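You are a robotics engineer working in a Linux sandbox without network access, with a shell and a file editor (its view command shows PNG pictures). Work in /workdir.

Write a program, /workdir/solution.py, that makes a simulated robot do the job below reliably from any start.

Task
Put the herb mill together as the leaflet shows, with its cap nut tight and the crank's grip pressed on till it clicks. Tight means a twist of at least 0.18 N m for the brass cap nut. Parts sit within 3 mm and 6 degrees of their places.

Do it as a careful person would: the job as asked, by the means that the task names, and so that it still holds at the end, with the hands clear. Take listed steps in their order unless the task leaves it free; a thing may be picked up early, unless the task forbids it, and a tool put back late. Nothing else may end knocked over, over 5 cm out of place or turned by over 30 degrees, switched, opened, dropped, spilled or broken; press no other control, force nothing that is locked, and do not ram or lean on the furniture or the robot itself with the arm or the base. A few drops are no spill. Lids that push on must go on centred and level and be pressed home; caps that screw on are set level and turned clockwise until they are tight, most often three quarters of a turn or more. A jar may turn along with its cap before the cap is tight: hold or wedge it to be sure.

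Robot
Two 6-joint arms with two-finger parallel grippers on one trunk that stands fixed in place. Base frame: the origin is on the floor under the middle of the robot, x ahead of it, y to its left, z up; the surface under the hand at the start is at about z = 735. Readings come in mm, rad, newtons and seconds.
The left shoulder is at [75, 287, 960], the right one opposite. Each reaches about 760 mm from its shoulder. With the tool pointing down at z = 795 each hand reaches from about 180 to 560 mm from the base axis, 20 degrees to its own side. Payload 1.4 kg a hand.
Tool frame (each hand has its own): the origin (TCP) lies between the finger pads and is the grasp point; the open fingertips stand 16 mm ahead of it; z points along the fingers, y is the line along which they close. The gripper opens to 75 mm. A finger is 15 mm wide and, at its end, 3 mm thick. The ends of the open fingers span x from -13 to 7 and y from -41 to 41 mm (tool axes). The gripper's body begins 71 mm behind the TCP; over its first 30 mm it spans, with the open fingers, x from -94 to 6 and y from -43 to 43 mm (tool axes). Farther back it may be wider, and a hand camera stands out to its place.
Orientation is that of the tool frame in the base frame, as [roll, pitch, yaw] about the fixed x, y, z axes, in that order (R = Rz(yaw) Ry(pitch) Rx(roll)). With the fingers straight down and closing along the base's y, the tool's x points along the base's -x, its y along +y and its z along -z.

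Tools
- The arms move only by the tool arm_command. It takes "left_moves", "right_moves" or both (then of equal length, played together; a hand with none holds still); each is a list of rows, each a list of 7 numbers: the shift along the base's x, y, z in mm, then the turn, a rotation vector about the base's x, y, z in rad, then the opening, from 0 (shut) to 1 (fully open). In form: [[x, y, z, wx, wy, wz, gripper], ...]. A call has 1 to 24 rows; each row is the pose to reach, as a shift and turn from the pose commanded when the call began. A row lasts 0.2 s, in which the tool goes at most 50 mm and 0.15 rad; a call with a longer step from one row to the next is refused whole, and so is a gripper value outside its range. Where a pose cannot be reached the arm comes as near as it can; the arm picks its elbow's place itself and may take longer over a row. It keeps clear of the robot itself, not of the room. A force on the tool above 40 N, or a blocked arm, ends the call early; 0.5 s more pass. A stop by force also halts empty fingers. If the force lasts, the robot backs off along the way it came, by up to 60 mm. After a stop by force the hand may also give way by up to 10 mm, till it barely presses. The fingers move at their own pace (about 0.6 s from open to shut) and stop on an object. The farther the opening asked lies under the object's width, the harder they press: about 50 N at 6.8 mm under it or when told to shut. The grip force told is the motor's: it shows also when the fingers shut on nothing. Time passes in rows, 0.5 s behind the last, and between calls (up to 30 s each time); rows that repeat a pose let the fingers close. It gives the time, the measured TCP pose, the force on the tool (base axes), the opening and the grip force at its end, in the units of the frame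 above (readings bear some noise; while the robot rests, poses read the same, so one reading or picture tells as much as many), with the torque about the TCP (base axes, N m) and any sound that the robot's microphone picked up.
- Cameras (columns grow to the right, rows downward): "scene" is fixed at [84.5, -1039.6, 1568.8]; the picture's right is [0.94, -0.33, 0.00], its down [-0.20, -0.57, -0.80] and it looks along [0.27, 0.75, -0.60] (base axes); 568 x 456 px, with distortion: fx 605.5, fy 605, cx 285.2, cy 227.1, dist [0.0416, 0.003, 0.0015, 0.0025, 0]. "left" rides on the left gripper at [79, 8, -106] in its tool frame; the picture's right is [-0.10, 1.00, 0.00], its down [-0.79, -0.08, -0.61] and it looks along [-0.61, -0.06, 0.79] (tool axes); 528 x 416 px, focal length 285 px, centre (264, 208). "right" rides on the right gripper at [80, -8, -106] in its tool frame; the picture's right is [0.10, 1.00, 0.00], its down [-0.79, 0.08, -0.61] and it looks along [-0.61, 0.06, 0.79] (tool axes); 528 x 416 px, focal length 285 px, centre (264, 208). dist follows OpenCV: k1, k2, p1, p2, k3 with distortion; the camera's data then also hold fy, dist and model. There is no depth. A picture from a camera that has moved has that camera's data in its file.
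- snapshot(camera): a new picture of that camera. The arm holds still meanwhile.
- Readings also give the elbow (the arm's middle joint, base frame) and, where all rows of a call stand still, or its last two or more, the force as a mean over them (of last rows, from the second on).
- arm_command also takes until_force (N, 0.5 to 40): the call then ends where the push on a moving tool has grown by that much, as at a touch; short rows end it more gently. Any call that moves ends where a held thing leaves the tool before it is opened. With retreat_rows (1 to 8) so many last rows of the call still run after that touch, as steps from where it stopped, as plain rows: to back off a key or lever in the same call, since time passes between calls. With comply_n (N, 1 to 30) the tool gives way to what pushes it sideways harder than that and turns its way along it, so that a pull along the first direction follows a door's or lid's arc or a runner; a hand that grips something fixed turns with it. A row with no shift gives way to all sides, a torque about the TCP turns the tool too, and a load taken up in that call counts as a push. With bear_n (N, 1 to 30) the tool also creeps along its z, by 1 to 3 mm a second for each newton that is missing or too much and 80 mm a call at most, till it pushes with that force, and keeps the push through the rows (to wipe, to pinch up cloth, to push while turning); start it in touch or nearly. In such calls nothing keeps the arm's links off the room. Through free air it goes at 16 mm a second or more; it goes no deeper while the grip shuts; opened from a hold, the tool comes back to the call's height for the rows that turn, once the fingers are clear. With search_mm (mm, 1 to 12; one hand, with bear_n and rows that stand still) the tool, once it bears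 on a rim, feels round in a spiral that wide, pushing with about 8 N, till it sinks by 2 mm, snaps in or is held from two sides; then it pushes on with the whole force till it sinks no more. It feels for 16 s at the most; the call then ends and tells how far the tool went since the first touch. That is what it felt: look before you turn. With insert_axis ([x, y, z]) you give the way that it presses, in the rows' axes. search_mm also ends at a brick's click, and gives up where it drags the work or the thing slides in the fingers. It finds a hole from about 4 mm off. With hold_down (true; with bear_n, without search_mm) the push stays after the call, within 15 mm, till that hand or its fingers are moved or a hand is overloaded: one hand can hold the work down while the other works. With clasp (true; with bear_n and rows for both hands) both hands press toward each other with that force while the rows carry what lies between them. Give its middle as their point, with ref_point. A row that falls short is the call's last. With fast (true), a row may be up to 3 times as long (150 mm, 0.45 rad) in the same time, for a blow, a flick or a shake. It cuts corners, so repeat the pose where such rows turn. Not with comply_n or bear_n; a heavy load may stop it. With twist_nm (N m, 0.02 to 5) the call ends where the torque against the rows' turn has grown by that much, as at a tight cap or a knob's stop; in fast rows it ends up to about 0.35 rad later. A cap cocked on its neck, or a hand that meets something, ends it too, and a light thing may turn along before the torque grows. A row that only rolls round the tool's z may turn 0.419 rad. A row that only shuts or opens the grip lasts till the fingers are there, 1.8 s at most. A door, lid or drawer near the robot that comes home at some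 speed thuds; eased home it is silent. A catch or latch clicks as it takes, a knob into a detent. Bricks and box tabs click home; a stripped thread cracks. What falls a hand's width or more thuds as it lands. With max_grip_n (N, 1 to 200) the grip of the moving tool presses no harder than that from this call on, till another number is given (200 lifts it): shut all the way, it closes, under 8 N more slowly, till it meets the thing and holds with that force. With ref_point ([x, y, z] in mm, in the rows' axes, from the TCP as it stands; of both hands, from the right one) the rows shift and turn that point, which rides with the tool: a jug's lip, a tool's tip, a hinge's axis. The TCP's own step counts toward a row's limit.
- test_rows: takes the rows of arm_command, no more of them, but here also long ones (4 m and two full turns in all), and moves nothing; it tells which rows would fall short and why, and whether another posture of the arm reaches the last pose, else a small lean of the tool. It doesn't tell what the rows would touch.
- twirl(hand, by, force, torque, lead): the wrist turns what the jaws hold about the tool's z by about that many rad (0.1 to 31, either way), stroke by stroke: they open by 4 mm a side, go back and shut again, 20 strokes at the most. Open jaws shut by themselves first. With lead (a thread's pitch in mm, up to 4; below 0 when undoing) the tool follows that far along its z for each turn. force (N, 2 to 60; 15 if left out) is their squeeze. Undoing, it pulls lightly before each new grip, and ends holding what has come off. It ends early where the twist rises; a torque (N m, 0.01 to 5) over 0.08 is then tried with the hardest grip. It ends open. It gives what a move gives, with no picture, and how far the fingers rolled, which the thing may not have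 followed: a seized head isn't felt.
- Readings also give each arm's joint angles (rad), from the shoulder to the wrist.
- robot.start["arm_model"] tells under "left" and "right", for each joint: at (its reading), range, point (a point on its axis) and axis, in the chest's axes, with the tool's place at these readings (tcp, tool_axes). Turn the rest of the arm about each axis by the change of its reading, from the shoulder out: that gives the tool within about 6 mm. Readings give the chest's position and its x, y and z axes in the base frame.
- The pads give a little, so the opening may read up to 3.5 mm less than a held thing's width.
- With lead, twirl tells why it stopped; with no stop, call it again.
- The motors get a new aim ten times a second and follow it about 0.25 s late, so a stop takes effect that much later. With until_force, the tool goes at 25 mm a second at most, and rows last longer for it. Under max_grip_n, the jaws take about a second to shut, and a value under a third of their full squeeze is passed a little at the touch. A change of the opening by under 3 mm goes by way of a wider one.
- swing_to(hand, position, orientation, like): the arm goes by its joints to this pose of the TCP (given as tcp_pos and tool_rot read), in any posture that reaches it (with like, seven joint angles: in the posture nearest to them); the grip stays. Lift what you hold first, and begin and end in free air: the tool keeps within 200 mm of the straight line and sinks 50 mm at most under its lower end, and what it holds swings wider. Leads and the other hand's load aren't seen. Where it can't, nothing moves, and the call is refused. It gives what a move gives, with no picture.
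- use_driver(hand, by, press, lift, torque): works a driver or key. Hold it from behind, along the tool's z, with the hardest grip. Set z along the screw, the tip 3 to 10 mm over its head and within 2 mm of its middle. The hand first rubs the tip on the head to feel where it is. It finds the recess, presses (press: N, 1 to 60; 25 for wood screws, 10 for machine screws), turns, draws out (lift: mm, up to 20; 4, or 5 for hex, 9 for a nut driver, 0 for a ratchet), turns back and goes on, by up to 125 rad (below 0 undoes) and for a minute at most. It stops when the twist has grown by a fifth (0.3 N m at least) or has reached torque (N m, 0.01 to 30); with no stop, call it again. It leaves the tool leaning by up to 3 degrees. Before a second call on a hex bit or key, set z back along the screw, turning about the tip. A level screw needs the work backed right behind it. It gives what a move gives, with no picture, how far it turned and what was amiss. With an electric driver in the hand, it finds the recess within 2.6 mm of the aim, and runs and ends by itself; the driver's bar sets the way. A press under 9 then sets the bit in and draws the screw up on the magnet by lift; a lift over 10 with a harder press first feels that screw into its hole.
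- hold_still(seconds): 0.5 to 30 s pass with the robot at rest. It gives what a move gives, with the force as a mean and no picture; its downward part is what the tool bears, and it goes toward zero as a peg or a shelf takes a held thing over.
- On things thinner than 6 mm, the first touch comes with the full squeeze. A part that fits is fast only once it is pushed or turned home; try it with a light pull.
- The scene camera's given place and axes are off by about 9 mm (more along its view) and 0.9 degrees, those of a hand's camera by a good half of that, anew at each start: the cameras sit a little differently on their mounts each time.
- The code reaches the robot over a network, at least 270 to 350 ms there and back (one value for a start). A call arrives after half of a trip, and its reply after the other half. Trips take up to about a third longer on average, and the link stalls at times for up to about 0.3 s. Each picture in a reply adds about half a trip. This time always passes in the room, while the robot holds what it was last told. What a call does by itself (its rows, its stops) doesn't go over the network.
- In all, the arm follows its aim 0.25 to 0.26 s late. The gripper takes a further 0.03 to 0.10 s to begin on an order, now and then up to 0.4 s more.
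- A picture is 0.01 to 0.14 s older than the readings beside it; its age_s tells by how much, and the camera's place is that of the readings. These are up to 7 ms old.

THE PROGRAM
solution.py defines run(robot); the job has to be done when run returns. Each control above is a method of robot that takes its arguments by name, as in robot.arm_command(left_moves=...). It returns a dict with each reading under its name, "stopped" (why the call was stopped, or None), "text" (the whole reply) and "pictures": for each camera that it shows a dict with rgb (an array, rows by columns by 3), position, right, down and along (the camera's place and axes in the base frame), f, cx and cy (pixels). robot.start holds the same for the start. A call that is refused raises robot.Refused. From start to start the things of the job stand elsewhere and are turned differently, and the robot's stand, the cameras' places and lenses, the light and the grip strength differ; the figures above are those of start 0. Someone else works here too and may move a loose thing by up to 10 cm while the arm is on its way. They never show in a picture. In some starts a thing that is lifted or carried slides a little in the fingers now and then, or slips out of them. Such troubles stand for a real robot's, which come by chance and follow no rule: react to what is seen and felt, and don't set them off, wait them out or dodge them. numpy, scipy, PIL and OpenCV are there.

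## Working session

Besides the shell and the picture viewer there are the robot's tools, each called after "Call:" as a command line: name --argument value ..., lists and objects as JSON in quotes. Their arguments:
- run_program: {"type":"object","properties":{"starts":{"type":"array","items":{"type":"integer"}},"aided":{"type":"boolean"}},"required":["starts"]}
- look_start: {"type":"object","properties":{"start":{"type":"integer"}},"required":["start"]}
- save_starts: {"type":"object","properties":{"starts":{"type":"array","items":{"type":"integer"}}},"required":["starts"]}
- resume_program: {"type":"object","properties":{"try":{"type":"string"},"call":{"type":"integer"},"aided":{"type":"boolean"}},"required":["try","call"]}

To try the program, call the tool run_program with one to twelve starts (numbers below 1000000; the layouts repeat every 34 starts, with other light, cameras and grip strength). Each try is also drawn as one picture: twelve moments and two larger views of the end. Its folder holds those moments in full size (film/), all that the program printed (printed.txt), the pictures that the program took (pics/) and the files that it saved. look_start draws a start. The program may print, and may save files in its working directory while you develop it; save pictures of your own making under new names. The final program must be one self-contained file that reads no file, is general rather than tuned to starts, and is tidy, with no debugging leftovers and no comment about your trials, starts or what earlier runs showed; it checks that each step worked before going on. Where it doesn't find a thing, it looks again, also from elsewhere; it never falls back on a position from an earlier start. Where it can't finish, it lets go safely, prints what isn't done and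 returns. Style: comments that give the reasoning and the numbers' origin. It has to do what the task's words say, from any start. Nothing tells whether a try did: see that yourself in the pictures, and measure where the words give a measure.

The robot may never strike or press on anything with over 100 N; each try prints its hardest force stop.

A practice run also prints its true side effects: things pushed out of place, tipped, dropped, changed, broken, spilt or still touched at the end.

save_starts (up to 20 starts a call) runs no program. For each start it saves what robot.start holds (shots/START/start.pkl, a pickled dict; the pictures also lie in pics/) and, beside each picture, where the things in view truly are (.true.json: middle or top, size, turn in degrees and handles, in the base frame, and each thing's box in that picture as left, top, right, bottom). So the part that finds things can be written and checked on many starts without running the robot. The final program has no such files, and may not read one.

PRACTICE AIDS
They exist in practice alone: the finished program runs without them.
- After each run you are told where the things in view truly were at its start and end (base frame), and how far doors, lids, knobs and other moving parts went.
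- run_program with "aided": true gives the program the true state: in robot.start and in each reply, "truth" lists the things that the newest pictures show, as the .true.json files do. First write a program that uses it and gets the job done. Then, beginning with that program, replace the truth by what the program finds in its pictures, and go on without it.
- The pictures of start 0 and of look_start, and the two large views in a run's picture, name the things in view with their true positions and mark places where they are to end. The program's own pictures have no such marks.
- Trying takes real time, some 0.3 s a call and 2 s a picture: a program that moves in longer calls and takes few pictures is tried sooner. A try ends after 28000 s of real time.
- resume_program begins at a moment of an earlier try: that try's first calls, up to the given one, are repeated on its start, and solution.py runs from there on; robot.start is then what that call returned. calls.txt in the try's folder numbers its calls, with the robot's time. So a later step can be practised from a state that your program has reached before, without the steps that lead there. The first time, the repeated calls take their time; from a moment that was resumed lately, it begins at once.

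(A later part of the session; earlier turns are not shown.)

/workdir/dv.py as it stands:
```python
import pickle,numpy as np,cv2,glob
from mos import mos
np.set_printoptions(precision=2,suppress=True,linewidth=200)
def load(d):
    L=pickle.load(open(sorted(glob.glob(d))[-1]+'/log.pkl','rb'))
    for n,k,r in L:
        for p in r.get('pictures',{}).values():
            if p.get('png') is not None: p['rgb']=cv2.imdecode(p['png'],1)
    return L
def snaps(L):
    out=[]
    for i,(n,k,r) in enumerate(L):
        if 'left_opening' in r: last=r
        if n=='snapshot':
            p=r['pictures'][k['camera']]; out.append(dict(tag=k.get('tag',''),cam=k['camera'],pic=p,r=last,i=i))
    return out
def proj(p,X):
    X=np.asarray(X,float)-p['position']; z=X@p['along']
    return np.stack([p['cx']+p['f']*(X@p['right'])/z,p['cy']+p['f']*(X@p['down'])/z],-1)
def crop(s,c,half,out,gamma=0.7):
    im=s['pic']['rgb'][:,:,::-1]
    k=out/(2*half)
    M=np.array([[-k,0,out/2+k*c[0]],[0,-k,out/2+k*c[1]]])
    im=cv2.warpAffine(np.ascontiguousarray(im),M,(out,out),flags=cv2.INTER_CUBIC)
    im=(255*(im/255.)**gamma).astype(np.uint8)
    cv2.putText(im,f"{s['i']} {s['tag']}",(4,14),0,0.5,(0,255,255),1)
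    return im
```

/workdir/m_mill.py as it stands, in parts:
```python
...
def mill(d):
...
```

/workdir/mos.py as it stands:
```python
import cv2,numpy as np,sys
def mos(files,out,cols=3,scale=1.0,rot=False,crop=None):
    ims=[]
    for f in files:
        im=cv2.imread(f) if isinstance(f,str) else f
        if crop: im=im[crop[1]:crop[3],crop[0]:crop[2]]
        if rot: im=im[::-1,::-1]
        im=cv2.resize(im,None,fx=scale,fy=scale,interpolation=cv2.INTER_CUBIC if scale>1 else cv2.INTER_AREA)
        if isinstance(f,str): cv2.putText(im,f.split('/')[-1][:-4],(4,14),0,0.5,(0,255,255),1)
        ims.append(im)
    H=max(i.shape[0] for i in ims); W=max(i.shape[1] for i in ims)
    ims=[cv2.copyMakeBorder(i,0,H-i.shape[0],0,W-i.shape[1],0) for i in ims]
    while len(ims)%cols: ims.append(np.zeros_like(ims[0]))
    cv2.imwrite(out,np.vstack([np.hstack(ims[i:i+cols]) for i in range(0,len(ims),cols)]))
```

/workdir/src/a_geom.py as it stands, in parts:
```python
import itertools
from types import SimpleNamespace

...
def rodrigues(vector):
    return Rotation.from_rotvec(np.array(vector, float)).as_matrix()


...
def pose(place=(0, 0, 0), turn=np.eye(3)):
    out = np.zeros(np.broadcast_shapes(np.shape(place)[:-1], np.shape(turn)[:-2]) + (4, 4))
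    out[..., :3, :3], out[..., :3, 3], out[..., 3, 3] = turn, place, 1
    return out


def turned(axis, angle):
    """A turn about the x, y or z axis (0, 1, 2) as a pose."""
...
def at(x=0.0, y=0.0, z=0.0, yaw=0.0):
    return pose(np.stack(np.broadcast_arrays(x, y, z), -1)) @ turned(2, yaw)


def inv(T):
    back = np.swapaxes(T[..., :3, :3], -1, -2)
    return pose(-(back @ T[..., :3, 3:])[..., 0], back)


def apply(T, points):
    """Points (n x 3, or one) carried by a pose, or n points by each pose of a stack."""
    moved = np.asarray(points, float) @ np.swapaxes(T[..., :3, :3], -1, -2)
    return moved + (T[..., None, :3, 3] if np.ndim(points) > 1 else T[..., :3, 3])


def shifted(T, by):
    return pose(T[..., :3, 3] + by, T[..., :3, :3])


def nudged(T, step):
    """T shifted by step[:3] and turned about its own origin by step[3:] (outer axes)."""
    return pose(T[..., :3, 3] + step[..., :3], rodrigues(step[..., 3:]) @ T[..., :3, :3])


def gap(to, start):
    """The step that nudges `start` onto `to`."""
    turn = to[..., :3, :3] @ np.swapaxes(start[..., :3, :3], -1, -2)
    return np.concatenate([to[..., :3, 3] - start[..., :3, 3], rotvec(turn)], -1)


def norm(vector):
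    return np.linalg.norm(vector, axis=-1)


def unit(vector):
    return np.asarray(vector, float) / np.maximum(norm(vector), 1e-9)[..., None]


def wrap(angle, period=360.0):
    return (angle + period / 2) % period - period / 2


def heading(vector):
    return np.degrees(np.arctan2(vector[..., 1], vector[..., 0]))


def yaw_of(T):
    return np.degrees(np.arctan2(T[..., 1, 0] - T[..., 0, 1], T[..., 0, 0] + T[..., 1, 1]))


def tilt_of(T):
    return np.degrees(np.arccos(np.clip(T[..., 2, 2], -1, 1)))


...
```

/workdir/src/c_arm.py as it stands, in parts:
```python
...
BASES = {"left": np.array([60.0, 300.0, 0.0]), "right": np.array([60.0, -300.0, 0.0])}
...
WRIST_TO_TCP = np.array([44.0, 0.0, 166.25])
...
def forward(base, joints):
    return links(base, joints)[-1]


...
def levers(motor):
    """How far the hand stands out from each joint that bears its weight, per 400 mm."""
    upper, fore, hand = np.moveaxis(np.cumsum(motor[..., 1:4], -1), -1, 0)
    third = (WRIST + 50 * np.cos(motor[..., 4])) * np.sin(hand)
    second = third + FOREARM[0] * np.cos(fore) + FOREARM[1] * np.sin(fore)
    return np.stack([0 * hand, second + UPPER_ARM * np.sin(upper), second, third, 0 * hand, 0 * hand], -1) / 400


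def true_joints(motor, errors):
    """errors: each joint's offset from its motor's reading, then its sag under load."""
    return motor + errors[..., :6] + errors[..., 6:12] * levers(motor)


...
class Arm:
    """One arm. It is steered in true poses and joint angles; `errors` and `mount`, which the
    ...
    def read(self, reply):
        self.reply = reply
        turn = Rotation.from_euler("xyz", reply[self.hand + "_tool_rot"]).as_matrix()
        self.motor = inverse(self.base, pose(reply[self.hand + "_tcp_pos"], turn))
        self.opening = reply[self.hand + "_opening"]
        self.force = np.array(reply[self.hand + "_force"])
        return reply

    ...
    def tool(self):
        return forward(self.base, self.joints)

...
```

View /workdir/v/a.png

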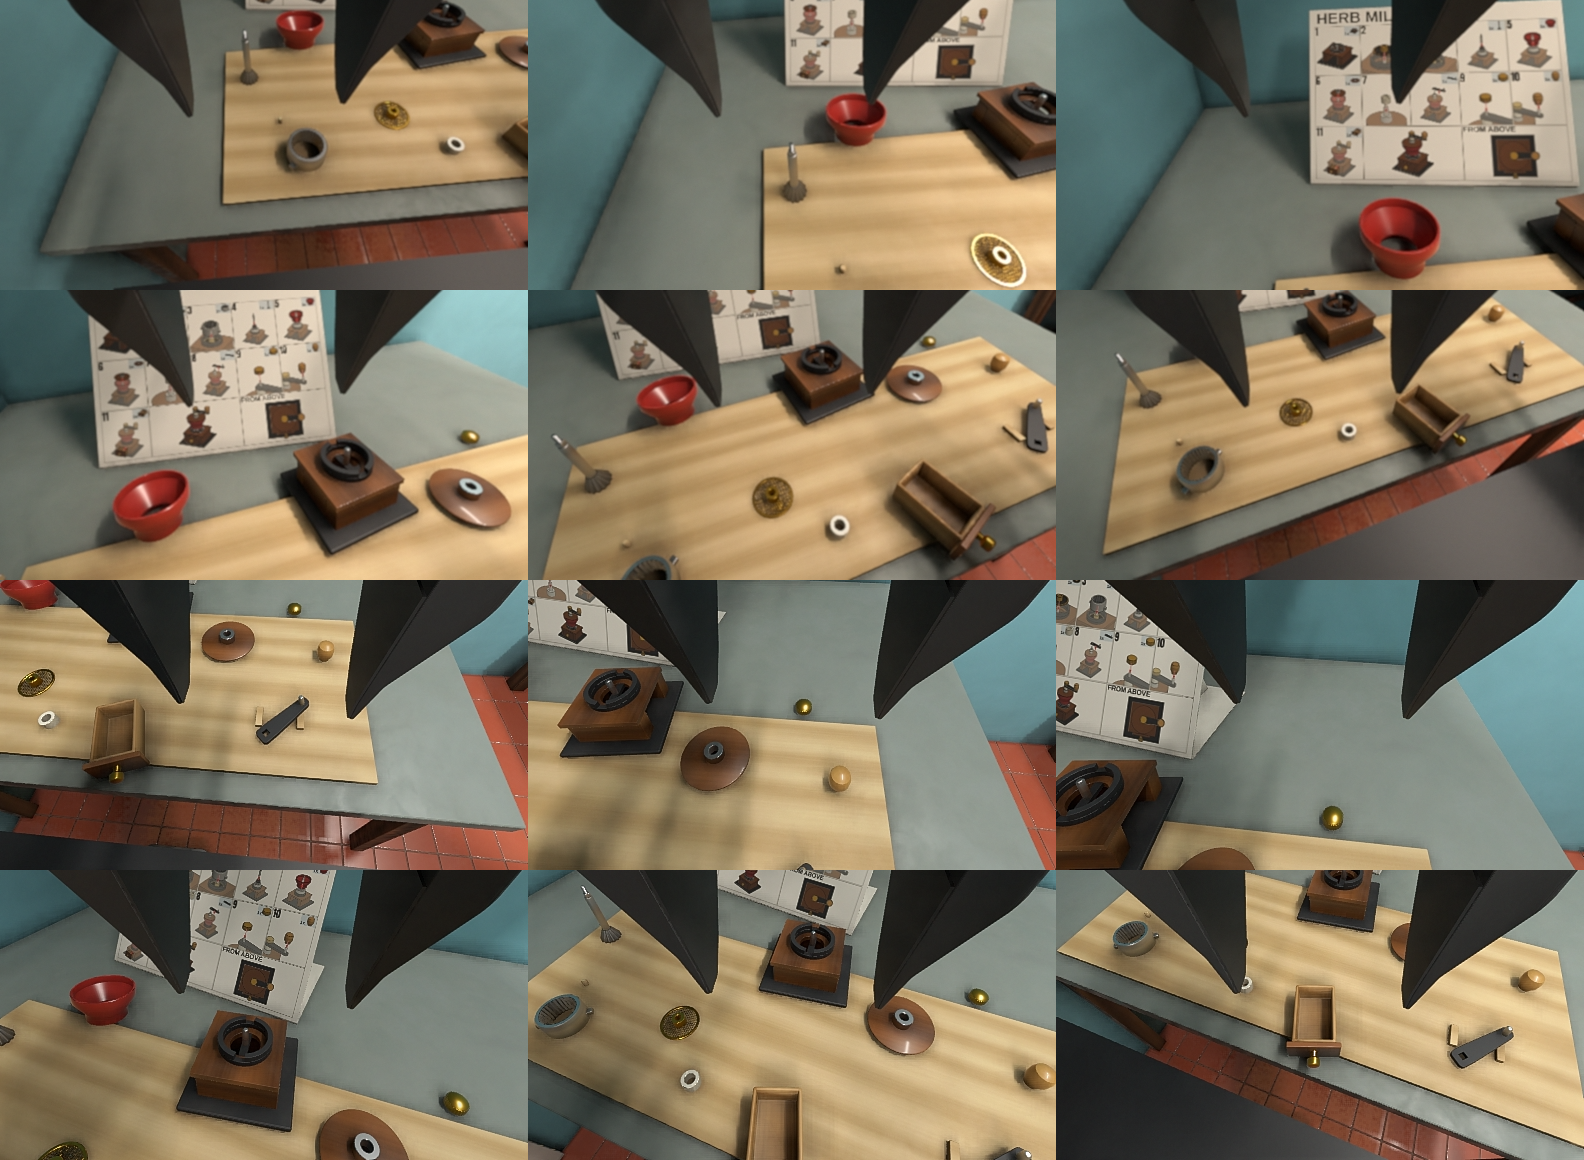

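```bash
cd /workdir; export OPENBLAS_NUM_THREADS=1; cat > src/b_shape.py <<'E'
# ---------------------------------------------------------------------------
# Shapes: the edges that a camera can see of a thing, and its solids, which hide edges
# and stand in the hand's way.
# ---------------------------------------------------------------------------

class Shape:
    def __init__(self, spacing=1.5):
        self.spacing = spacing
        self.points = np.zeros((0, 3))
        self.tangents = np.zeros((0, 3))
        self.curved = []                    # turned surfaces: their outline depends on the view
        self.solids = []                    # each gives the signed distance of points
        self.cloud = np.zeros((0, 3))       # points that span the solids

    def _edge(self, points, tangents):
        self.points = np.vstack([self.points, points])
        self.tangents = np.vstack([self.tangents, tangents])
        return self

    def _along(self, length):
        count = max(2, int(length / self.spacing + 0.37))
        return (np.arange(count)[:, None] + 0.5) / count

    def lines(self, *corners):
        for a, b in zip(np.array(corners, float), np.array(corners[1:], float)):
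            share = self._along(norm(b - a))
            self._edge(a + share * (b - a), np.tile(unit(b - a), (len(share), 1)))
        return self

    def loop(self, corners, z):
        return self.lines(*[(x, y, z) for x, y in [*corners, corners[0]]])

    def circle(self, radius, z, frame=np.eye(4), arc=(0, 360)):
        first, last = np.radians(arc)
        angle = first + (last - first) * self._along(radius * (last - first))[:, 0]
        cos, sin, zero = np.cos(angle), np.sin(angle), 0 * angle
        return self._edge(apply(frame, np.c_[radius * cos, radius * sin, z + zero]),
                          np.c_[-sin, cos, zero] @ frame[:3, :3].T)

    def convex(self, corners):
        planes = np.unique(ConvexHull(corners).equations.round(5), axis=0)
        self.solids.append(lambda X: (planes[:, :3] @ X.T + planes[:, 3:]).max(0))
        self.cloud = np.vstack([self.cloud, corners])
        return self

    def prism(self, corners, low, high, edges=True):
        if edges:
            self.loop(corners, low).loop(corners, high)
            for x, y in corners if len(corners) == 4 else ():
                self.lines((x, y, low), (x, y, high))
        return self.convex([(x, y, z) for x, y in corners for z in (low, high)])

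    def box(self, x0, x1, y0, y1, low, high, edges=True):
        return self.prism(rectangle(x0, x1, y0, y1), low, high, edges)

    def lathe(self, profile, circles=(), outlines=(), frame=np.eye(4)):
        """A turned solid. profile: the (radius, z) corners of its section; circles: those
        corners that show as an edge; outlines: those sides (from corner i to the next)
        whose outline shows."""
        profile = np.array(profile, float)
        for i in circles:
            self.circle(*profile[i], frame)
        for i in outlines:
            a, b = profile[i], profile[i + 1]
            self.curved.append((frame, a + self._along(norm(b - a)) * (b - a), unit(b - a)[::-1] * [1, -1]))
        # The section's distance field, as a raster of 0.2 mm.
        low, high = np.array([-20, profile[:, 1].min() - 20]), profile.max(0) + 20
        section = np.zeros(np.round((high - low) * 5 + 1).astype(int)[::-1], np.uint8)
        across = np.where(profile[:, :1] == 0, profile - [20, 0], profile)
        cv2.fillPoly(section, [np.round((across - low) * 5).astype(np.int32)], 1)
        field = (cv2.distanceTransform(1 - section, cv2.DIST_L2, 5) - cv2.distanceTransform(section, cv2.DIST_L2, 5)) / 5
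        back = inv(frame)

        def distance(X):
            X = apply(back, X)
            spot = np.c_[np.hypot(X[:, 0], X[:, 1]), X[:, 2]]
            inside = np.clip(spot, low, high)
            col, row = ((inside - low) * 5 + 0.4).astype(int).T
            return field[row, col] + np.abs(spot - inside).max(1) + 0.2
        self.solids.append(distance)
        rings = [apply(turned(2, np.arange(0, 360, 22.5)), (r, 0, z)) for r, z in profile]
        self.cloud = np.unique(np.vstack([self.cloud, apply(frame, np.vstack(rings))]).round(2), axis=0)
        return self

    def contour(self, eye):
        """The edge points that this shape shows to an eye, and at each the normal of the plane
        through the eye that touches the edge."""
        points, normals = [self.points], [np.cross(self.tangents, self.points - eye)]
        for frame, samples, (n_r, n_z) in self.curved:
            local = apply(inv(frame), eye)
            cos = (n_r * samples[:, 0] + n_z * (samples[:, 1] - local[2])) / (n_r * np.hypot(*local[:2]) + 1e-9)
            r, z, cos = np.c_[samples, cos][np.abs(cos) < 0.97].T
            for side in (-1, 1):
                angle = np.arctan2(local[1], local[0]) + side * np.arccos(cos)
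                c, s = np.cos(angle), np.sin(angle)
                points.append(apply(frame, np.c_[r * c, r * s, z]))
                normals.append(np.c_[n_r * c, n_r * s, n_z + 0 * c] @ frame[:3, :3].T)
        points, normals = np.vstack(points), np.vstack(normals)
        shown = ~self.hides(points, eye)
        return points[shown], normals[shown]

    def distance(self, points):
        return np.min([solid(points) for solid in self.solids], 0)

    def hides(self, points, eye, margin=-0.35):
        """Which of the points this shape hides from the eye: rays are probed every 1.5 mm."""
        hidden = np.zeros(len(points), bool)
        box = np.array([self.cloud.min(0) - 2, self.cloud.max(0) + 2])
        rays = unit(eye - points)
        ends = (box[:, None] - points) / np.where(np.abs(rays) < 1e-6, 1e-6, rays)
        near, far = np.maximum(ends.min(0).max(1), 0), np.minimum(ends.max(0).min(1), norm(eye - points))
        steps = np.arange(0.7, min(200, (far - near).max(initial=0)), 1.5)
        ray, step = np.nonzero(near[:, None] + steps < far[:, None])
        if len(ray):
            hidden[ray[self.distance(points[ray] + rays[ray] * (near[ray] + steps[step])[:, None]) < margin]] = True
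        return hidden


def rectangle(x0, x1, y0, y1):
    return [(x0, y0), (x1, y0), (x1, y1), (x0, y1)]


def finger_pieces(opening):
    """The fingers as convex pieces in the tool frame: plates with a straight edge at +x and
    a slanting one at -x that thicken outward (measured in the hand cameras)."""
    sections = [(16.3, -8.5, 5.1, 0.0, 2.8), (-11.0, -30.5, 5.4, 1.0, 7.4), (-44.6, -62.0, 5.6, 2.0, 21.4),
                (-58.0, -94.0, 6.0, 2.0, 22.0)]
    return [np.array([(x, side * (y + opening / 2), z) for z, x0, x1, *ys in pair for x in (x0, x1) for y in ys])
            for side in (-1, 1) for pair in zip(sections, sections[1:])]


def finger_edges(opening):
    """The open fingers' outline as the hand's own camera sees it."""
    shape = Shape(2.0).convex(np.eye(4, 3))
    for side in (-1, 1):
        outline = np.array([(-45, 1.8, -28.3), (-8.5, 0, 15.3), (5.1, 0, 16.4), (5.1, 2.8, 16.4),
                            (5.4, 7.4, -10.9), (5.6, 21.4, -44.6)])
        shape.lines(*(outline + [0, opening / 2, 0]) * [1, side, 1])
    return shape


E
cat > src/d_parts.py <<'E'
# ---------------------------------------------------------------------------
# The things of the job. Sizes were measured in the hand cameras. Each frame has z = 0 at
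# the thing's underside, as it sits in the mill.
# ---------------------------------------------------------------------------

TABLE, BOARD_TOP = 735.0, 744.0


def mill_shape():
    """The opening for the catch box faces -y; the collar's notches lie on the x axis."""
    shape = Shape(2.0).box(-69.4, 69.4, -69.4, 69.4, 3, 8.6).box(-68, 68, -68, 68, 0, 10.2, False)
    shape.box(-49.6, 49.6, 40, 50, 10, 50, False).lines((-49.6, 50, 10.2), (49.6, 50, 10.2))
    shape.box(-54, 54, -50, 54, 50, 57.6)
    shape.lathe([(28.3, 57.6), (34.85, 57.6), (34.85, 73.6), (28.3, 73.6)], [1], [1])
    shape.lathe([(0, 57.6), (4.1, 57.6), (4.1, 80.6), (2.9, 83.6), (0, 83.6)], [3], [1, 2])
    for s in (-1, 1):
        shape.box(s * 28.8, s * 49.6, -49.5, 50, 10, 50, False)
        shape.lines((s * 28.8, -49.5, 50), (s * 28.8, -49.5, 10.2), (s * 49.6, -49.5, 10.2), (s * 49.6, 50, 10.2),
                    (s * 49.6, 50, 50)).lines((s * 49.6, -49.5, 10.2), (s * 49.6, -49.5, 50))
        shape.circle(28.3, 73.6, arc=(s * 90 - 77.5, s * 90 + 77.5)).circle(34.85, 73.6, arc=(s * 90 - 80, s * 90 + 80))
        for y in (-6.1, 6.1):
            shape.lines((s * 27.6, y, 73.6), (s * 34.3, y, 73.6))
    return shape


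def ring_shape():
    shape = Shape(1).lathe([(22, 0), (27.4, 0), (27.4, 27.2), (25.8, 29.7), (22, 29.7)], [1, 3, 4], [1, 2])
    return shape.box(26.4, 34, -3.3, 3.3, 8, 13).box(-34, -26.4, -3.3, 3.3, 8, 13)


def cone_shape():
    profile = [(0, 0), (17.1, 0), (7.8, 20.9), (5.9, 20.9), (5.9, 89.4), (2.6, 89.4), (2.6, 96.7), (2.6, 108.5),
               (1.8, 110.5), (0, 110.5)]
    return Shape(1).lathe(profile, [1, 2, 4, 8], [1, 3, 6]).box(-3.9, 3.9, -3.9, 3.9, 89.4, 96.7)


def crank_shape():
    """The square hole is at the origin, the pin on the x axis."""
    half = [(-11.8, -8.9), (-8.8, -11.9), (13, -11.9), (69.7, -8.5), (74.6, -7), (78.6, -2.5)]
    shape = Shape(1).prism(half + [(x, -y) for x, y in half[::-1]], 0, 7).loop(rectangle(-4.3, 4.3, -4.3, 4.3), 7)
    return shape.lathe([(0, 7), (4, 7), (4, 23.3), (2.5, 25.8), (0, 25.8)], [1, 3], [1, 2], at(69.7))


def box_shape():
    """The front plate's back is at y = 0, the knob toward -y."""
    shape = Shape().box(-33.6, 33.6, -5.9, 0, 0.5, 39.6).box(-27.2, 27.2, 0, 81.5, 0, 3, False)
    for wall in ((-27.2, -23.8, 0, 81.5), (23.8, 27.2, 0, 81.5), (-27.2, 27.2, 78, 81.5), (-27.2, 27.2, 0, 3.5)):
        shape.box(*wall, 0, 36, False)
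    for z in (0, 36):
        shape.lines((-27.2, 0, z), (-27.2, 81.5, z), (27.2, 81.5, z), (27.2, 0, z))
    for x in (-27.2, 27.2):
        shape.lines((x, 81.5, 0), (x, 81.5, 36))
    shape.loop(rectangle(-23.8, 23.8, 3.5, 78), 36).loop(rectangle(-23.8, 23.8, 3.5, 78), 3)
    return shape.lathe([(0, 0), (4.7, 0), (4.7, 8), (8, 11), (8, 19), (0, 19)], [4], [1, 2, 3], at(0, -5.9, 20) @ turned(0, 90))


class Part:
    def __init__(self, name, shape, spin=0):
        self.name, self.shape = name, shape
        self.spin = spin        # the turn about z after which it looks the same; 0 if it is round
        self.middle = (shape.cloud.min(0) + shape.cloud.max(0)) / 2
        self.radius = norm(shape.cloud - self.middle).max()


MILL = Part("mill body", mill_shape(), 360)
SCREEN = Part("brass screen", Shape(1).lathe(
    [(4.55, 0), (27.2, 0), (27.2, 2.7), (24.1, 2.7), (24.1, 1), (8.8, 1), (8.8, 14), (4.55, 14)], [1, 2, 3, 6, 7], [5]))
RING = Part("ring burr", ring_shape(), 180)
CONE = Part("cone burr", cone_shape(), 90)
HOPPER = Part("red hopper", Shape().lathe(
    [(28.6, 0), (31.6, 0), (31.6, 14.2), (46.8, 37.7), (46.8, 51.2), (44.35, 51.2), (44.35, 40), (22.15, 14.2),
     (28.6, 14.2)], [1, 4, 5, 7], [1, 2, 3]))
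LID = Part("hopper lid", Shape().lathe(
    [(6.35, 0), (41.7, 0), (41.7, 5), (47.3, 6), (47.3, 8), (12.4, 12), (12.4, 24.7), (6.35, 24.7)], [4, 5, 6, 7], [5]))
SPACER = Part("white spacer", Shape(1).lathe([(6.5, 0), (11.07, 0), (11.07, 13.8), (6.5, 13.8)], [1, 2, 3], [1]))
CRANK = Part("crank", crank_shape(), 360)
NUT = Part("brass cap nut", Shape(1).lathe(
    [(0, 0), (13.2, 0), (13.2, 13.4), (9, 17.5), (4.5, 19.2), (0, 19.6)], [1, 2], [1, 2, 3]))
GRIP = Part("crank grip", Shape(1).lathe(
    [(0, 0), (8.2, 0), (10.3, 6), (12.9, 12), (13.3, 18), (13.7, 24), (11.7, 31.2), (5, 34.5), (0, 35)],
    [1, 6], [1, 2, 3, 4, 5, 6]))
BOX = Part("catch box", box_shape(), 360)
PARTS = [SCREEN, RING, CONE, HOPPER, LID, SPACER, CRANK, NUT, GRIP, BOX]


E
cat > src/e_view.py <<'E'
# ---------------------------------------------------------------------------
# Seeing: a shape's edges are laid over a picture and its pose is moved till they fit.
# ---------------------------------------------------------------------------

def spread(sideways, height, tilt, spin):
    """How well a pose is known, as the inverse variances of a nudge: mm, mm, degrees, degrees."""
    return np.diag(np.r_[sideways, sideways, height, np.radians([tilt, tilt, spin])] ** -2.0)


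class View:
    """A hand camera's picture, with the arm's readings at that time."""

    def __init__(self, arm, picture):
        self.arm, self.motor = arm, arm.motor
        self.rgb = np.asarray(picture["rgb"])
        self.focal, self.centre = picture["f"], np.array([picture["cx"], picture["cy"]])
        # The square root evens out the contrast between light and shade.
        self.image = cv2.GaussianBlur(np.sqrt(self.rgb.astype(np.float32)) * 16, (0, 0), 0.6)
        self.pieces = finger_pieces(arm.opening) + [np.array(list(itertools.product((-94, 6), (-50, 50), (-100, -58))))]
        self.blockers = []      # (shape, pose) of other things that may hide an edge
        self.update()

    def update(self):
        """Places the camera as the arm's calibration now has it."""
        self.tool = forward(self.arm.base, true_joints(self.motor, self.arm.errors))
        self.camera = self.tool @ self.arm.mount

    @property
    def eye(self):
        return self.camera[:3, 3]

    def project(self, points):
        local = apply(inv(self.camera), points)
        return self.centre + self.focal * local[..., :2] / np.maximum(local[..., 2:], 1)

    def ray(self, pixel):
        return unit(np.r_[(pixel - self.centre) / self.focal, 1]) @ self.camera[:3, :3].T

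    @cached_property
    def hulls(self):
        return [ConvexHull(piece).equations for piece in self.pieces]

    def shows(self, points):
        """Which points lie in the picture and aren't behind the hand or another thing."""
        pixels = self.project(points)
        shown = ((pixels > 4) & (pixels < np.array(self.rgb.shape[1::-1]) - 4)).all(-1)
        ends, eye = apply(inv(self.tool), points), self.arm.mount[:3, 3]
        for planes in self.hulls:
            start, rate = planes[:, :3] @ eye + planes[:, 3] - 0.8, (ends - eye) @ planes[:, :3].T
            crossing = -start / np.where(np.abs(rate) < 1e-9, 1e-9, rate)
            enter, leave = np.where(rate < 0, crossing, 0).max(1), np.where(rate >= 0, crossing, 1).min(1)
            shown &= enter >= np.minimum(leave, 1)
        for shape, T in self.blockers:
            shown[shown] = ~shape.hides(apply(inv(T), points[shown]), apply(inv(T), self.eye))
        return shown

    def outline(self, shape, T):
        """A shape's visible edge points (in its own frame) and their planes' normals."""
        points, normals = shape.contour(apply(inv(T), self.eye))
        shown = self.shows(apply(T, points))
        return points[shown], normals[shown]

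    def across(self, T, normals):
        return unit((normals @ T[:3, :3].T @ self.camera[:3, :3])[:, :2])

    def edges(self, pixels, across, reach):
        """Per point, how far along `across` the likeliest edge lies, and how clear it is (0 to 1)."""
        steps = np.arange(-reach - 1, reach + 1.01, 0.5)
        lines = pixels[:, None] + steps[:, None] * across[:, None] - 0.5
        strip = 0
        for aside in (-1, 0, 1):
            spots = (lines + aside * (across[:, ::-1] * [1, -1])[:, None]).astype(np.float32)
            strip = strip + cv2.remap(self.image, spots, None, cv2.INTER_CUBIC, borderMode=cv2.BORDER_REPLICATE) / 3
        slope = norm(strip[:, 2:] - strip[:, :-2])
        before, here, after = slope[:, :-2], slope[:, 1:-1], slope[:, 2:]
        peak = (here >= before) & (here > after)
        offset = np.where(peak, steps[2:-2] + 0.25 * (before - after) / np.minimum(before - 2 * here + after, -1e-6), 0)
        clear = peak * here / (here + 8)
        best = np.arange(len(pixels)), (clear * np.exp(-0.5 * (offset / (0.6 * reach)) ** 2)).argmax(1)
        return offset[best], clear[best]

    @cached_property
    def edge_maps(self):
        """For 12 directions, how clearly an edge runs across that direction at each pixel."""
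        gx, gy = cv2.Scharr(self.image, -1, 1, 0) / 32, cv2.Scharr(self.image, -1, 0, 1) / 32
        xx, xy, yy = (gx * gx).sum(2), (gx * gy).sum(2), (gy * gy).sum(2)
        slopes = [np.sqrt(np.maximum(xx * c * c + 2 * xy * c * s + yy * s * s, 0))
                  for c, s in [(float(np.cos(a)), float(np.sin(a))) for a in np.arange(12) * np.pi / 12]]
        maps = []
        for k in range(12):
            excess = np.maximum(slopes[k] - slopes[k - 6], 0)
            maps.append(np.pad(cv2.GaussianBlur(excess / (excess + 5) * 255, (0, 0), 1.0).astype(np.uint8), 64))
        return np.array(maps)

    def slide(self, shape, T, reach):
        """Slides a shape's outline by up to `reach` pixels to where most edges lie under it.
        Gives the match (0 to 1) and the pose shifted across the line of sight."""
        points, normals = self.outline(shape, T)
        if len(points) < 12:
            return 0.0, T
        pick = np.linspace(0, len(points) - 1, min(len(points), 160)).astype(int)
        pixels = self.project(apply(T, points[pick]))
        ways = np.round(heading(self.across(T, normals[pick])) / 15).astype(int) % 12
        total = np.zeros((2 * reach + 1,) * 2, np.float32)
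        for (col, row), way in zip(pixels.astype(int) + 64 - reach, ways):
            total += self.edge_maps[way, row:row + 2 * reach + 1, col:col + 2 * reach + 1]
        row, col = np.unravel_index(total.argmax(), total.shape)
        middle = apply(T, points.mean(0))
        ray = self.ray(self.project(middle) + [col - reach, row - reach])
        return total.max() / 255 / len(pick), shifted(T, self.eye + ray * norm(middle - self.eye) - middle)

    def fit(self, shape, T, known, reaches=(4, 3, 2, 1.5, 1.5), expected=None):
        """Moves a pose till the shape's edges lie on those of the picture; `known` holds it near
        the expected pose. Gives the pose, the share of the outline that fits, and what this
        picture alone says about a nudge from it (normal equations `weight`, `pull`)."""
        expected = T if expected is None else expected
        fit = SimpleNamespace(pose=T, share=0.0, length=0.0, weight=np.zeros((6, 6)), pull=np.zeros(6), view=self)
        for count, reach in enumerate(reaches):
            if count % 2 == 0:
                points, normals = self.outline(shape, fit.pose)
            if len(points) < 10:
                break
            placed, across = apply(fit.pose, points), self.across(fit.pose, normals)
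            offset, clear = self.edges(self.project(placed), across, reach)
            local = apply(inv(self.camera), placed)
            scale = self.focal / local[:, 2:]
            slope = np.c_[across, -(across * local[:, :2]).sum(1) / local[:, 2]] * scale @ self.camera[:3, :3].T
            rows = np.c_[slope, np.cross(placed - fit.pose[:3, 3], slope)]
            # Neighbouring points err alike: 8 pixels of outline count as one reading, good to 0.3 pixels.
            span = shape.spacing * scale[:, 0]
            weights = clear / (1 + (offset / (0.3 * reach)) ** 2) * span / 8 / 0.3 ** 2
            fit.weight, pull = (rows.T * weights) @ rows, (rows.T * weights) @ offset
            step = np.linalg.solve(fit.weight + known, pull + known @ gap(expected, fit.pose))
            fit.pose, fit.pull = nudged(fit.pose, step), pull - fit.weight @ step
            fit.length = span.sum()
            fit.share = np.mean(np.minimum(clear / 0.4, 1) * (np.abs(offset - rows @ step) < 0.7))
        return fit


E
sed -i 's/^from types import SimpleNamespace/from functools import cached_property\nfrom types import SimpleNamespace/' src/a_geom.py
cat > src/f_calib.py <<'E'
# ---------------------------------------------------------------------------
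# Calibration. The readings are off by a few degrees and the cameras sit loosely. Both errors
# stay the same within a start, so they follow from seeing the same things from several poses.
# ---------------------------------------------------------------------------

ERROR_SIZES = np.r_[[0.04] * 6, 1e-5, 0.008, 0.008, 0.008, 1e-5, 1e-5]      # rad: offsets, sags


class Thing:
    """A part at one place, with the pictures that show it there."""

    def __init__(self, part, T):
        self.part, self.pose, self.guess, self.sightings = part, T, T, []

    @property
    def middle(self):
        return apply(self.pose, self.part.middle)

    def saw(self, fit):
        """Keeps a fit, in the camera's axes. The arm model leaves the camera's place open by
        0.6 mm and 0.15 degrees, which is added to the fit's own doubt."""
        back = inv(fit.view.camera)
        axes = np.kron(np.eye(2), back[:3, :3])
        local = back @ fit.pose
        doubt = axes @ np.linalg.inv(fit.weight + spread(100, 100, 60, 60)) @ axes.T
        lever = np.eye(6)
        lever[:3, 3:] = np.cross(local[:3, 3], np.eye(3))
        shake = lever @ np.linalg.inv(spread(0.6, 0.6, 0.15, 0.15)) @ lever.T
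        self.sightings.append(SimpleNamespace(
            arm=fit.view.arm, motor=fit.view.motor, local=local, lean=doubt @ axes @ fit.pull,
            scale=np.linalg.cholesky(np.linalg.inv(doubt + shake)).T))


def find_mount(view):
    """Places the camera on its hand by the open fingers' outline. It may sit 15 mm from where
    it is said to be, but is turned by only half a degree."""
    arm, shape = view.arm, finger_edges(view.arm.opening)
    view.hulls = []
    sight = unit(view.tool[:3, 3] - view.eye)
    tries = sorted((view.slide(shape, shifted(view.tool, sight * far), 40) for far in np.arange(-16, 16.1, 1.5)),
                   key=lambda found: -found[0])
    fit = max((view.fit(shape, T, spread(8, 8, 0.3, 0.3), (4, 3, 3, 2, 2, 1.5, 1.5)) for _, T in tries[:3]),
              key=lambda fit: fit.share)
    del view.hulls
    if fit.share > 0.6:
        arm.mount = inv(fit.pose) @ view.camera
        view.update()
    arm.mount_seen = arm.mount
    return fit.share > 0.6


def adjust(arms, things, rounds=3):
    """Finds the joint errors, camera mounts and poses of things that agree best with all
    sightings (Gauss-Newton; a sighting that disagrees with the rest counts less)."""
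    things = [thing for thing in things if thing.sightings]
    seen = [(k, s) for k, thing in enumerate(things) for s in thing.sightings]
    which, side = np.array([k for k, _ in seen]), np.array([arms.index(s.arm) for _, s in seen])
    motor, local, lean, scale = (np.array([getattr(s, key) for _, s in seen]) for key in ("motor", "local", "lean", "scale"))
    bases, rows = np.array([arm.base for arm in arms])[side], np.arange(len(seen))

    def misfit(step):
        """The sightings' residuals if all arms (18 numbers) and all things (6) take this step."""
        errors = np.array([arm.errors for arm in arms])[side] + step[:12]
        mounts = np.array([pose(step[12:15], rodrigues(step[15:18])) @ arm.mount for arm in arms])[side]
        poses = nudged(np.array([thing.pose for thing in things]), step[18:])[which]
        cameras = forward(bases, true_joints(motor, errors)) @ mounts
        return (scale @ (gap(inv(cameras) @ poses, local) - lean)[..., None])[..., 0]

    for _ in range(rounds):
        residual = misfit(np.zeros(24))
        slopes = np.stack([(misfit(1e-5 * step) - residual) / 1e-5 for step in np.eye(24)], -1)
        J = np.zeros((len(seen), 6, 36 + 6 * len(things)))
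        for k in range(24):
            J[rows, :, 18 * side + k if k < 18 else 18 + 6 * which + k] = slopes[..., k]
        trust = 1 / np.sqrt(1 + (residual ** 2).sum(1) / max(20, 3 * np.median((residual ** 2).sum(1))))
        J, residual = (J * trust[:, None, None]).reshape(6 * len(seen), -1), (residual * trust[:, None]).ravel()
        # The fingers fix the mount about the TCP; a thing stands on the table or the board.
        known = [np.r_[ERROR_SIZES ** -2.0, spread(0.5, 0.5, 0.4, 0.4).diagonal()] for arm in arms]
        known += [spread(200, 8, 10, 60).diagonal() for thing in things]
        back = [np.r_[-arm.errors, gap(arm.mount_seen @ inv(arm.mount), np.eye(4))] for arm in arms]
        back += [gap(thing.guess, thing.pose) for thing in things]
        known, back = np.concatenate(known), np.concatenate(back)
        step = np.linalg.solve(J.T @ J + np.diag(known), known * back - J.T @ residual)
        for arm, own in zip(arms, step[:36].reshape(2, 18)):
            arm.errors = arm.errors + own[:12]
            arm.mount = pose(own[12:15], rodrigues(own[15:])) @ arm.mount
        for thing, own in zip(things, step[36:].reshape(-1, 6)):
            thing.pose = nudged(thing.pose, own)
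    return norm(misfit(np.zeros(24)))


E
cat > dl.py <<'E'
import glob,os
for f in sorted(glob.glob('/workdir/src/*.py')): exec(compile(open(f).read(),f,'exec'))
from dv import load,snaps,mos
import pickle,time
BYNAME={p.name:p for p in PARTS+[MILL]}
def truth(L):
    T={}
    for n,k,r in L:
        for t in r.get('truth',[]): T[t['name']]=t
    return T
def tpose(t):
    P=BYNAME[t['name']]; T=at(*t['centre'],t['yaw'])
    return T@pose(-P.middle)
def views(L):
    A={h:Arm(SimpleNamespace(start=L[0][2]),h) for h in BASES}; out=[]
    for i,(n,k,r) in enumerate(L):
        if 'left_opening' in r:
            for a in A.values(): a.read(r)
        if n=='snapshot':
            v=View(A[k['camera']],r['pictures'][k['camera']]); v.tag=k.get('tag',''); v.i=i; out.append(v)
    return A,out
def show(v,items,out=400,half=None,text='',gamma=0.7):
    U=[v.project(apply(T,v.outline(sh,T)[0])) for sh,T in items]
    if len(U[0])==0: c=v.centre; half=264
    else: lo,hi=U[0].min(0),U[0].max(0); c=(lo+hi)/2; half=half or (hi-lo).max()/2+12
    k=out/(2*half); M=np.array([[-k,0,out/2+k*(c[0]-0.5)],[0,-k,out/2+k*(c[1]-0.5)]])
    im=cv2.warpAffine(np.ascontiguousarray(v.rgb[:,:,::-1]),M,(out,out),flags=cv2.INTER_CUBIC); im=(255*(im/255.)**gamma).astype(np.uint8)
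    for u,col in zip(U,[(0,255,0),(255,255,0),(255,0,255),(0,128,255)]*5):
        for p in u: cv2.circle(im,tuple(np.round((out/2-k*(p-c))*16).astype(int).tolist()),10,col,-1,cv2.LINE_AA,4)
    cv2.putText(im,text,(4,14),0,0.5,(0,255,255),1); return im
E
cat > t1.py <<'E'
from dl import *
import sys
cal={}
for st in range(11):
    L=load(f'runs/010_start{st}'); tr=truth(L); A,Vs=views(L); t0=time.time()
    for h,a in A.items():
        a.opening=75
        if not find_mount([v for v in Vs if v.arm is a][0]): print('mount fail')
    for v in Vs: v.update()
    t=tr['mill body']; mill=Thing(MILL,at(*t['centre'][:2],742,t['yaw'])); arms=list(A.values()); sh=[]
    for v in [v for v in Vs if v.tag=='cal']:
        v.update(); s=unit(mill.middle-v.eye); first=sum(x.arm is v.arm for x in mill.sightings)<2
        tries=[v.slide(MILL.shape,nudged(mill.pose,np.r_[s*d,s*r]),50 if first else 25) for d in (-15,0,15) for r in (-.06,-.03,0,.03,.06)]
        T=max(tries,key=lambda x:x[0])[1]
        f=v.fit(MILL.shape,T,spread(30,30,10,10),(5,5,4,4,3,3,2,2,1.5,1.5)); sh.append(f.share)
        if f.share>0.45: mill.saw(f); res=adjust(arms,[mill])
    print(st,np.round(sh,2),res.round(1),'\n    mill',mill.middle-t['centre'],wrap(yaw_of(mill.pose)-t['yaw']).round(1),tilt_of(mill.pose).round(1),t['tilt'],'sag',np.degrees([a.errors[7:10] for a in arms]).ravel(),round(time.time()-t0,1))
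    cal[st]=({h:(a.errors,a.mount,a.mount_seen) for h,a in A.items()},mill.pose)
pickle.dump(cal,open('cal2.pkl','wb'))
E
python3 t1.py
```

```text
0 [0.92 0.9  0.86 0.86 0.89 0.75 0.78 0.75 0.8  0.91] [1.2 1.6 4.5 3.1 2.7 1.6 1.6 1.9 2.3 2.2] 
    mill [ 5.35  0.43 -8.54] 0.4 3.7 3 sag [-0.25  0.1  -0.03 -0.13  0.39  0.48] 4.8
1 [0.91 0.93 0.89 0.9  0.89 0.74 0.78 0.73 0.75 0.73] [1.9 1.5 1.3 2.6 2.3 1.2 2.4 2.9 4.3 5.2] 
    mill [ -3.07  -3.23 -11.67] -1.1 0.9 0 sag [ 0.25  0.17  0.05 -0.18  0.74  0.45] 5.1
2 [0.83 0.88 0.85 0.79 0.86 0.85 0.93 0.88 0.84 0.88] [4.  2.5 2.  1.  4.3 3.2 1.1 2.8 2.1 1.2] 
    mill [ -5.34   3.24 -10.13] 0.3 0.7 0 sag [-0.03  0.03  0.06 -0.2   0.27  0.2 ] 4.5
3 [0.51 0.76 0.74 0.81 0.77 0.93 0.91 0.96 0.92 0.94] [3.8 1.5 1.6 2.3 1.2 4.  2.9 1.9 1.6 2.9] 
    mill [ -0.57   9.44 -10.65] 1.8 5.3 5 sag [ 0.09  0.05  0.06 -0.05  0.07  0.12] 4.8
4 [0.71 0.89 0.93 0.95 0.91 0.46 0.48 0.76 0.79 0.81] [10.7  2.8  5.3  5.   3.5  6.1  4.5  4.6  2.2  4.7] 
    mill [-7.38  7.3  -5.94] 1.0 0.3 0 sag [ 0.01  0.48  0.55 -0.94 -0.02 -0.15] 4.6
5 [0.81 0.74 0.78 0.76 0.73 0.95 0.88 0.9  0.94 0.94] [2.5 2.8 1.4 1.8 3.4 1.1 2.5 1.8 1.5 2.8] 
    mill [  3.04 -20.06 -12.8 ] -1.7 2.7 2 sag [ 0.05  0.15  0.21 -0.08  0.13  0.14] 5.2
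6 [0.49 0.82 0.82 0.82 0.73 0.76 0.71 0.79 0.8  0.78] [39.1  1.6  1.9  4.9  3.2  0.8  2.   1.6  1.7  2.7] 
    mill [ -7.14  -9.57 -12.72] -0.9 6.3 5 sag [-0.08  0.21  0.04 -0.08  0.14  0.01] 5.5
7 [0.88 0.91 0.89 0.85 0.82 0.93 0.95 0.91 0.87 0.87] [0.9 2.7 2.  1.9 3.4 3.1 2.6 1.1 2.1 4.2] 
    mill [ -2.34 -10.19  -9.6 ] -1.0 1.0 0 sag [ 0.21  0.05  0.08 -0.37  0.13  0.19] 4.9
8 [0.94 0.8  0.89 0.91 0.84 0.83 0.88 0.88 0.82 0.86] [2.5 1.2 3.6 1.5 6.2 0.9 1.4 2.9 0.6 3.5] 
    mill [  0.26  -3.94 -11.41] -0.3 0.9 0 sag [ 0.28  0.3   0.25 -0.14  0.33  0.2 ] 4.6
9 [0.86 0.86 0.86 0.86 0.82 0.84 0.82 0.82 0.86 0.84] [1.  1.5 1.  1.2 2.7 1.  1.9 1.2 1.4 1.3] 
    mill [ -5.26 -11.93 -10.63] -2.1 0.7 0 sag [ 0.05  0.22  0.15  0.09 -0.01 -0.14] 4.4
10 [0.5  0.56 0.93 0.86 0.57 0.81 0.86 0.86 0.86 0.78] [22.4  7.1 10.   2.9  3.9  2.5  3.3  3.7  1.8  4.3] 
    mill [16.98 -1.71 14.34] -1.0 3.3 5 sag [ 0.62 -0.18  0.1  -0.66  0.09  0.03] 5.0
```

```bash
cd /workdir; export OPENBLAS_NUM_THREADS=1; cat > t2.py <<'E'
from dl import *
data=[]
for d in [f'runs/010_start{st}' for st in (1,2,4,7,8,9)]+[f'runs/006_start{s}' for s in (14,21,33)]:
    L=load(d); tr=truth(L); A,Vs=views(L)
    for h,a in A.items():
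        a.opening=75; find_mount([v for v in Vs if v.arm is a][0])
    t=tr['mill body']; T0=at(*t['centre'][:2],744,t['yaw']); mill=Thing(MILL,T0); arms=list(A.values())
    for v in [v for v in Vs if v.tag=='cal']+[v for v in Vs if v.tag=='survey']:
        v.update(); s=unit(mill.middle-v.eye); first=sum(x.arm is v.arm for x in mill.sightings)<3
        if len(v.outline(MILL.shape,mill.pose)[0])<300: continue
        tries=[v.slide(MILL.shape,nudged(mill.pose,np.r_[s*d,s*r]),55 if first else 20) for d in ((-25,-12,0,12,25) if first else (0,)) for r in ((-.09,-.06,-.03,0,.03,.06,.09) if first else (0,))]
        f=v.fit(MILL.shape,max(tries,key=lambda x:x[0])[1],spread(30,30,10,10),(5,5,4,4,3,3,2,2,1.5,1.5))
        if f.share>0.68: mill.saw(f); res=adjust(arms,[mill],2)
    for a in arms:
        S=[s for s in mill.sightings if s.arm is a]
        data.append(dict(d=d,h=a.hand,T=T0,mount=a.mount_seen,S=[(s.motor,s.local,s.lean,s.scale) for s in S]))
    print(d,len(mill.sightings),mill.pose[:3,3]-T0[:3,3],np.median(res))
pickle.dump(data,open('cal3.pkl','wb'))
E
python3 t2.py; cat > t3.py <<'E'
from dl import *
from scipy.optimize import least_squares
data=pickle.load(open('cal3.pkl','rb'))
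names=['k2','k3','k4','k5','bx','by','bz','L1','L2','L3','hx','hz','scale','o2','o3','o4']
def fk(base,q,g):
    a=np.degrees(q).T
    sh=pose(base+[g[4],g[5]*np.sign(base[1]),g[6]])@turned(2,a[0])@at(20,0,960)@turned(1,a[1])
    return sh@at(z=264+g[7])@turned(1,a[2])@at(-60,0,245+g[8])@turned(1,a[3])@at(z=74+g[9])@turned(0,a[4])@turned(2,a[5])@pose(WRIST_TO_TCP+[g[10],0,g[11]])
def res(D,x,g):
    m,l,le,sc=(np.array(z) for z in zip(*D['S']))
    q=m+x[:6]+levers(m)*np.r_[0,g[:3],0,0]+np.r_[0,g[13:16],0,0]; q[:,4]+=g[3]*np.sin(m[:,4])*np.cos(m[:,1:4].sum(1))
    cam=fk(BASES[D['h']],q,g)@pose(x[6:9],rodrigues(x[9:12]))@D['mount']; l=pose(l[:,:3,3]*(1+g[12]),l[:,:3,:3])
    r=(sc@(gap(inv(cam)@nudged(D['T'],x[12:18]),l)-le)[...,None]).ravel()
    return np.r_[r,x/np.r_[[.04]*6,[.5]*3,[.007]*3,.3,.3,.1,1e-4,1e-4,.005]]
def solve(free):
    g=np.zeros(len(names)); X=np.zeros((len(data),18)); idx=[names.index(n) for n in free]
    for it in range(5):
        H=np.eye(len(idx))*1e-3; b=np.zeros(len(idx)); back=[]; tot=0; n=0
        for D,x in zip(data,X):
            r=res(D,x,g); w=1/np.sqrt(1+r*r/9); w[-18:]=1; tot+=(r*r*w*w).sum(); n+=len(r)-18
            J=np.array([(res(D,x+1e-6*e,g)-r)*1e6*w for e in np.eye(18)]).T; G=np.array([(res(D,x,g+1e-6*np.eye(len(g))[i])-r)*1e6*w for i in idx]).reshape(len(idx),len(r)).T; r=r*w
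            Hi=np.linalg.inv(J.T@J); C=J.T@G; H+=G.T@G-C.T@Hi@C; b+=G.T@r-C.T@Hi@J.T@r; back.append((Hi,C,J.T@r))
        dg=-np.linalg.solve(H,b); g[idx]+=dg
        for x,(Hi,C,c) in zip(X,back): x-=Hi@(c+C@dg)
    print(round(tot),n,{k:round(float(g[i]*(57.3 if k[0] in 'ko' else 100 if k=='scale' else 1)),2) for k,i in zip(free,idx)},'off mean',np.degrees(X[:,:6].mean(0)),'sd',np.degrees(X[:,:6].std(0)),'mount',X[:,6:9].mean(0))
for f in ([],['k2','k3','k4'],['k2','k3','k4','k5'],['bz'],['hz'],['scale'],['k2','k3','k4','bz'],['k2','k3','k4','scale'],['k2','k3','k4','bx','by','bz','scale'],names): solve(f)
E
python3 t3.py
```

```text
runs/010_start1 19 [-3.51 -3.7  -6.29] 2.2620243482446307
runs/010_start2 20 [ -8.6    1.18 -10.8 ] 2.4819074710412927
runs/010_start4 20 [-9.32  7.85 -5.21] 2.8710401575031295
runs/010_start7 21 [ -4.36 -10.08  -9.55] 2.4674693681343554
runs/010_start8 19 [-0.39 -3.83 -9.48] 2.4724436901436473
runs/010_start9 21 [ -5.58 -12.23  -7.  ] 2.0731731929396524Traceback (most recent call last):
  File "/workdir/t2.py", line 4, in <module>
    L=load(d); tr=truth(L); A,Vs=views(L)
                                 ~~~~~^^^
  File "/workdir/dl.py", line 20, in views
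    v=View(A[k['camera']],r['pictures'][k['camera']]); v.tag=k.get('tag',''); v.i=i; out.append(v)
           ~^^^^^^^^^^^^^
KeyError: 'scene'
Traceback (most recent call last):
  File "/workdir/t3.py", line 3, in <module>
    data=pickle.load(open('cal3.pkl','rb'))
                     ~~~~^^^^^^^^^^^^^^^^^
FileNotFoundError: [Errno 2] No such file or directory: 'cal3.pkl'
```

```bash
cd /workdir; export OPENBLAS_NUM_THREADS=1; sed -i "s/if n=='snapshot':$/if n=='snapshot' and k['camera']!='scene':/" dl.py; python3 t2.py | tail -3; python3 t3.py
```

```text
runs/006_start14 48 [-7.1  9.5 -5.3] 2.704563589113973
runs/006_start21 47 [ -0.86 -12.4   -3.86] 2.4400731510598392
runs/006_start33 48 [-5.46 -2.84 -7.04] 2.141316302638111
2868 1578 {} off mean [-0.16  0.39 -0.35  0.94 -0.23 -0.41] sd [0.65 1.06 1.19 2.04 1.1  1.52] mount [ 0.37  0.03 -0.74]
2704 1578 {'k2': 0.46, 'k3': 0.87, 'k4': 2.09} off mean [-0.16 -0.06 -1.02  0.87 -0.21 -0.41] sd [0.65 1.05 1.15 2.01 1.1  1.49] mount [ 0.38  0.05 -0.37]
2686 1578 {'k2': 0.4, 'k3': 0.74, 'k4': 2.38, 'k5': 0.25} off mean [-0.16  0.02 -0.98  0.94 -0.21 -0.41] sd [0.65 1.05 1.15 2.01 1.09 1.49] mount [ 0.25  0.04 -0.26]
2819 1578 {'bz': 3.21} off mean [-0.16  0.48  0.14  0.39 -0.23 -0.41] sd [0.65 1.07 1.18 2.03 1.1  1.49] mount [ 0.62  0.04 -0.38]
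2777 1578 {'hz': -2.07} off mean [-0.17  0.47 -0.19  0.72 -0.23 -0.4 ] sd [0.65 1.07 1.18 2.03 1.1  1.51] mount [0.16 0.06 0.  ]
2807 1578 {'scale': -0.39} off mean [-0.16  0.45 -0.23  0.75 -0.23 -0.41] sd [0.65 1.08 1.2  2.03 1.1  1.51] mount [-0.02  0.05 -0.34]
2694 1578 {'k2': 0.42, 'k3': 1.02, 'k4': 1.73, 'bz': 1.4} off mean [-0.16  0.02 -0.91  0.65 -0.21 -0.41] sd [0.65 1.05 1.15 2.01 1.1  1.48] mount [ 0.48  0.05 -0.24]
2671 1578 {'k2': 0.38, 'k3': 0.88, 'k4': 1.95, 'scale': -0.28} off mean [-0.16  0.07 -0.95  0.76 -0.21 -0.41] sd [0.65 1.06 1.16 2.   1.09 1.48] mount [ 0.1   0.05 -0.1 ]
2633 1578 {'k2': 0.52, 'k3': 0.38, 'k4': 2.27, 'bx': 4.02, 'by': 2.52, 'bz': -0.37, 'scale': -0.45} off mean [-0.15 -0.33 -0.24  0.64 -0.21 -0.4 ] sd [0.78 1.03 1.09 1.98 1.09 1.52] mount [ 0.19  0.05 -0.09]
2510 1578 {'k2': 0.3, 'k3': 0.17, 'k4': 1.98, 'k5': 0.29, 'bx': 15.9, 'by': -7.75, 'bz': -8.85, 'L1': -8.18, 'L2': -9.28, 'L3': -4.95, 'hx': -3.48, 'hz': -1.46, 'scale': -3.49, 'o2': 0.23, 'o3': -0.06, 'o4': 0.33} off mean [-0.27  0.   -0.   -0.   -0.21 -0.42] sd [0.83 1.09 1.22 1.97 1.09 1.52] mount [-0.    0.06 -0.  ]
```

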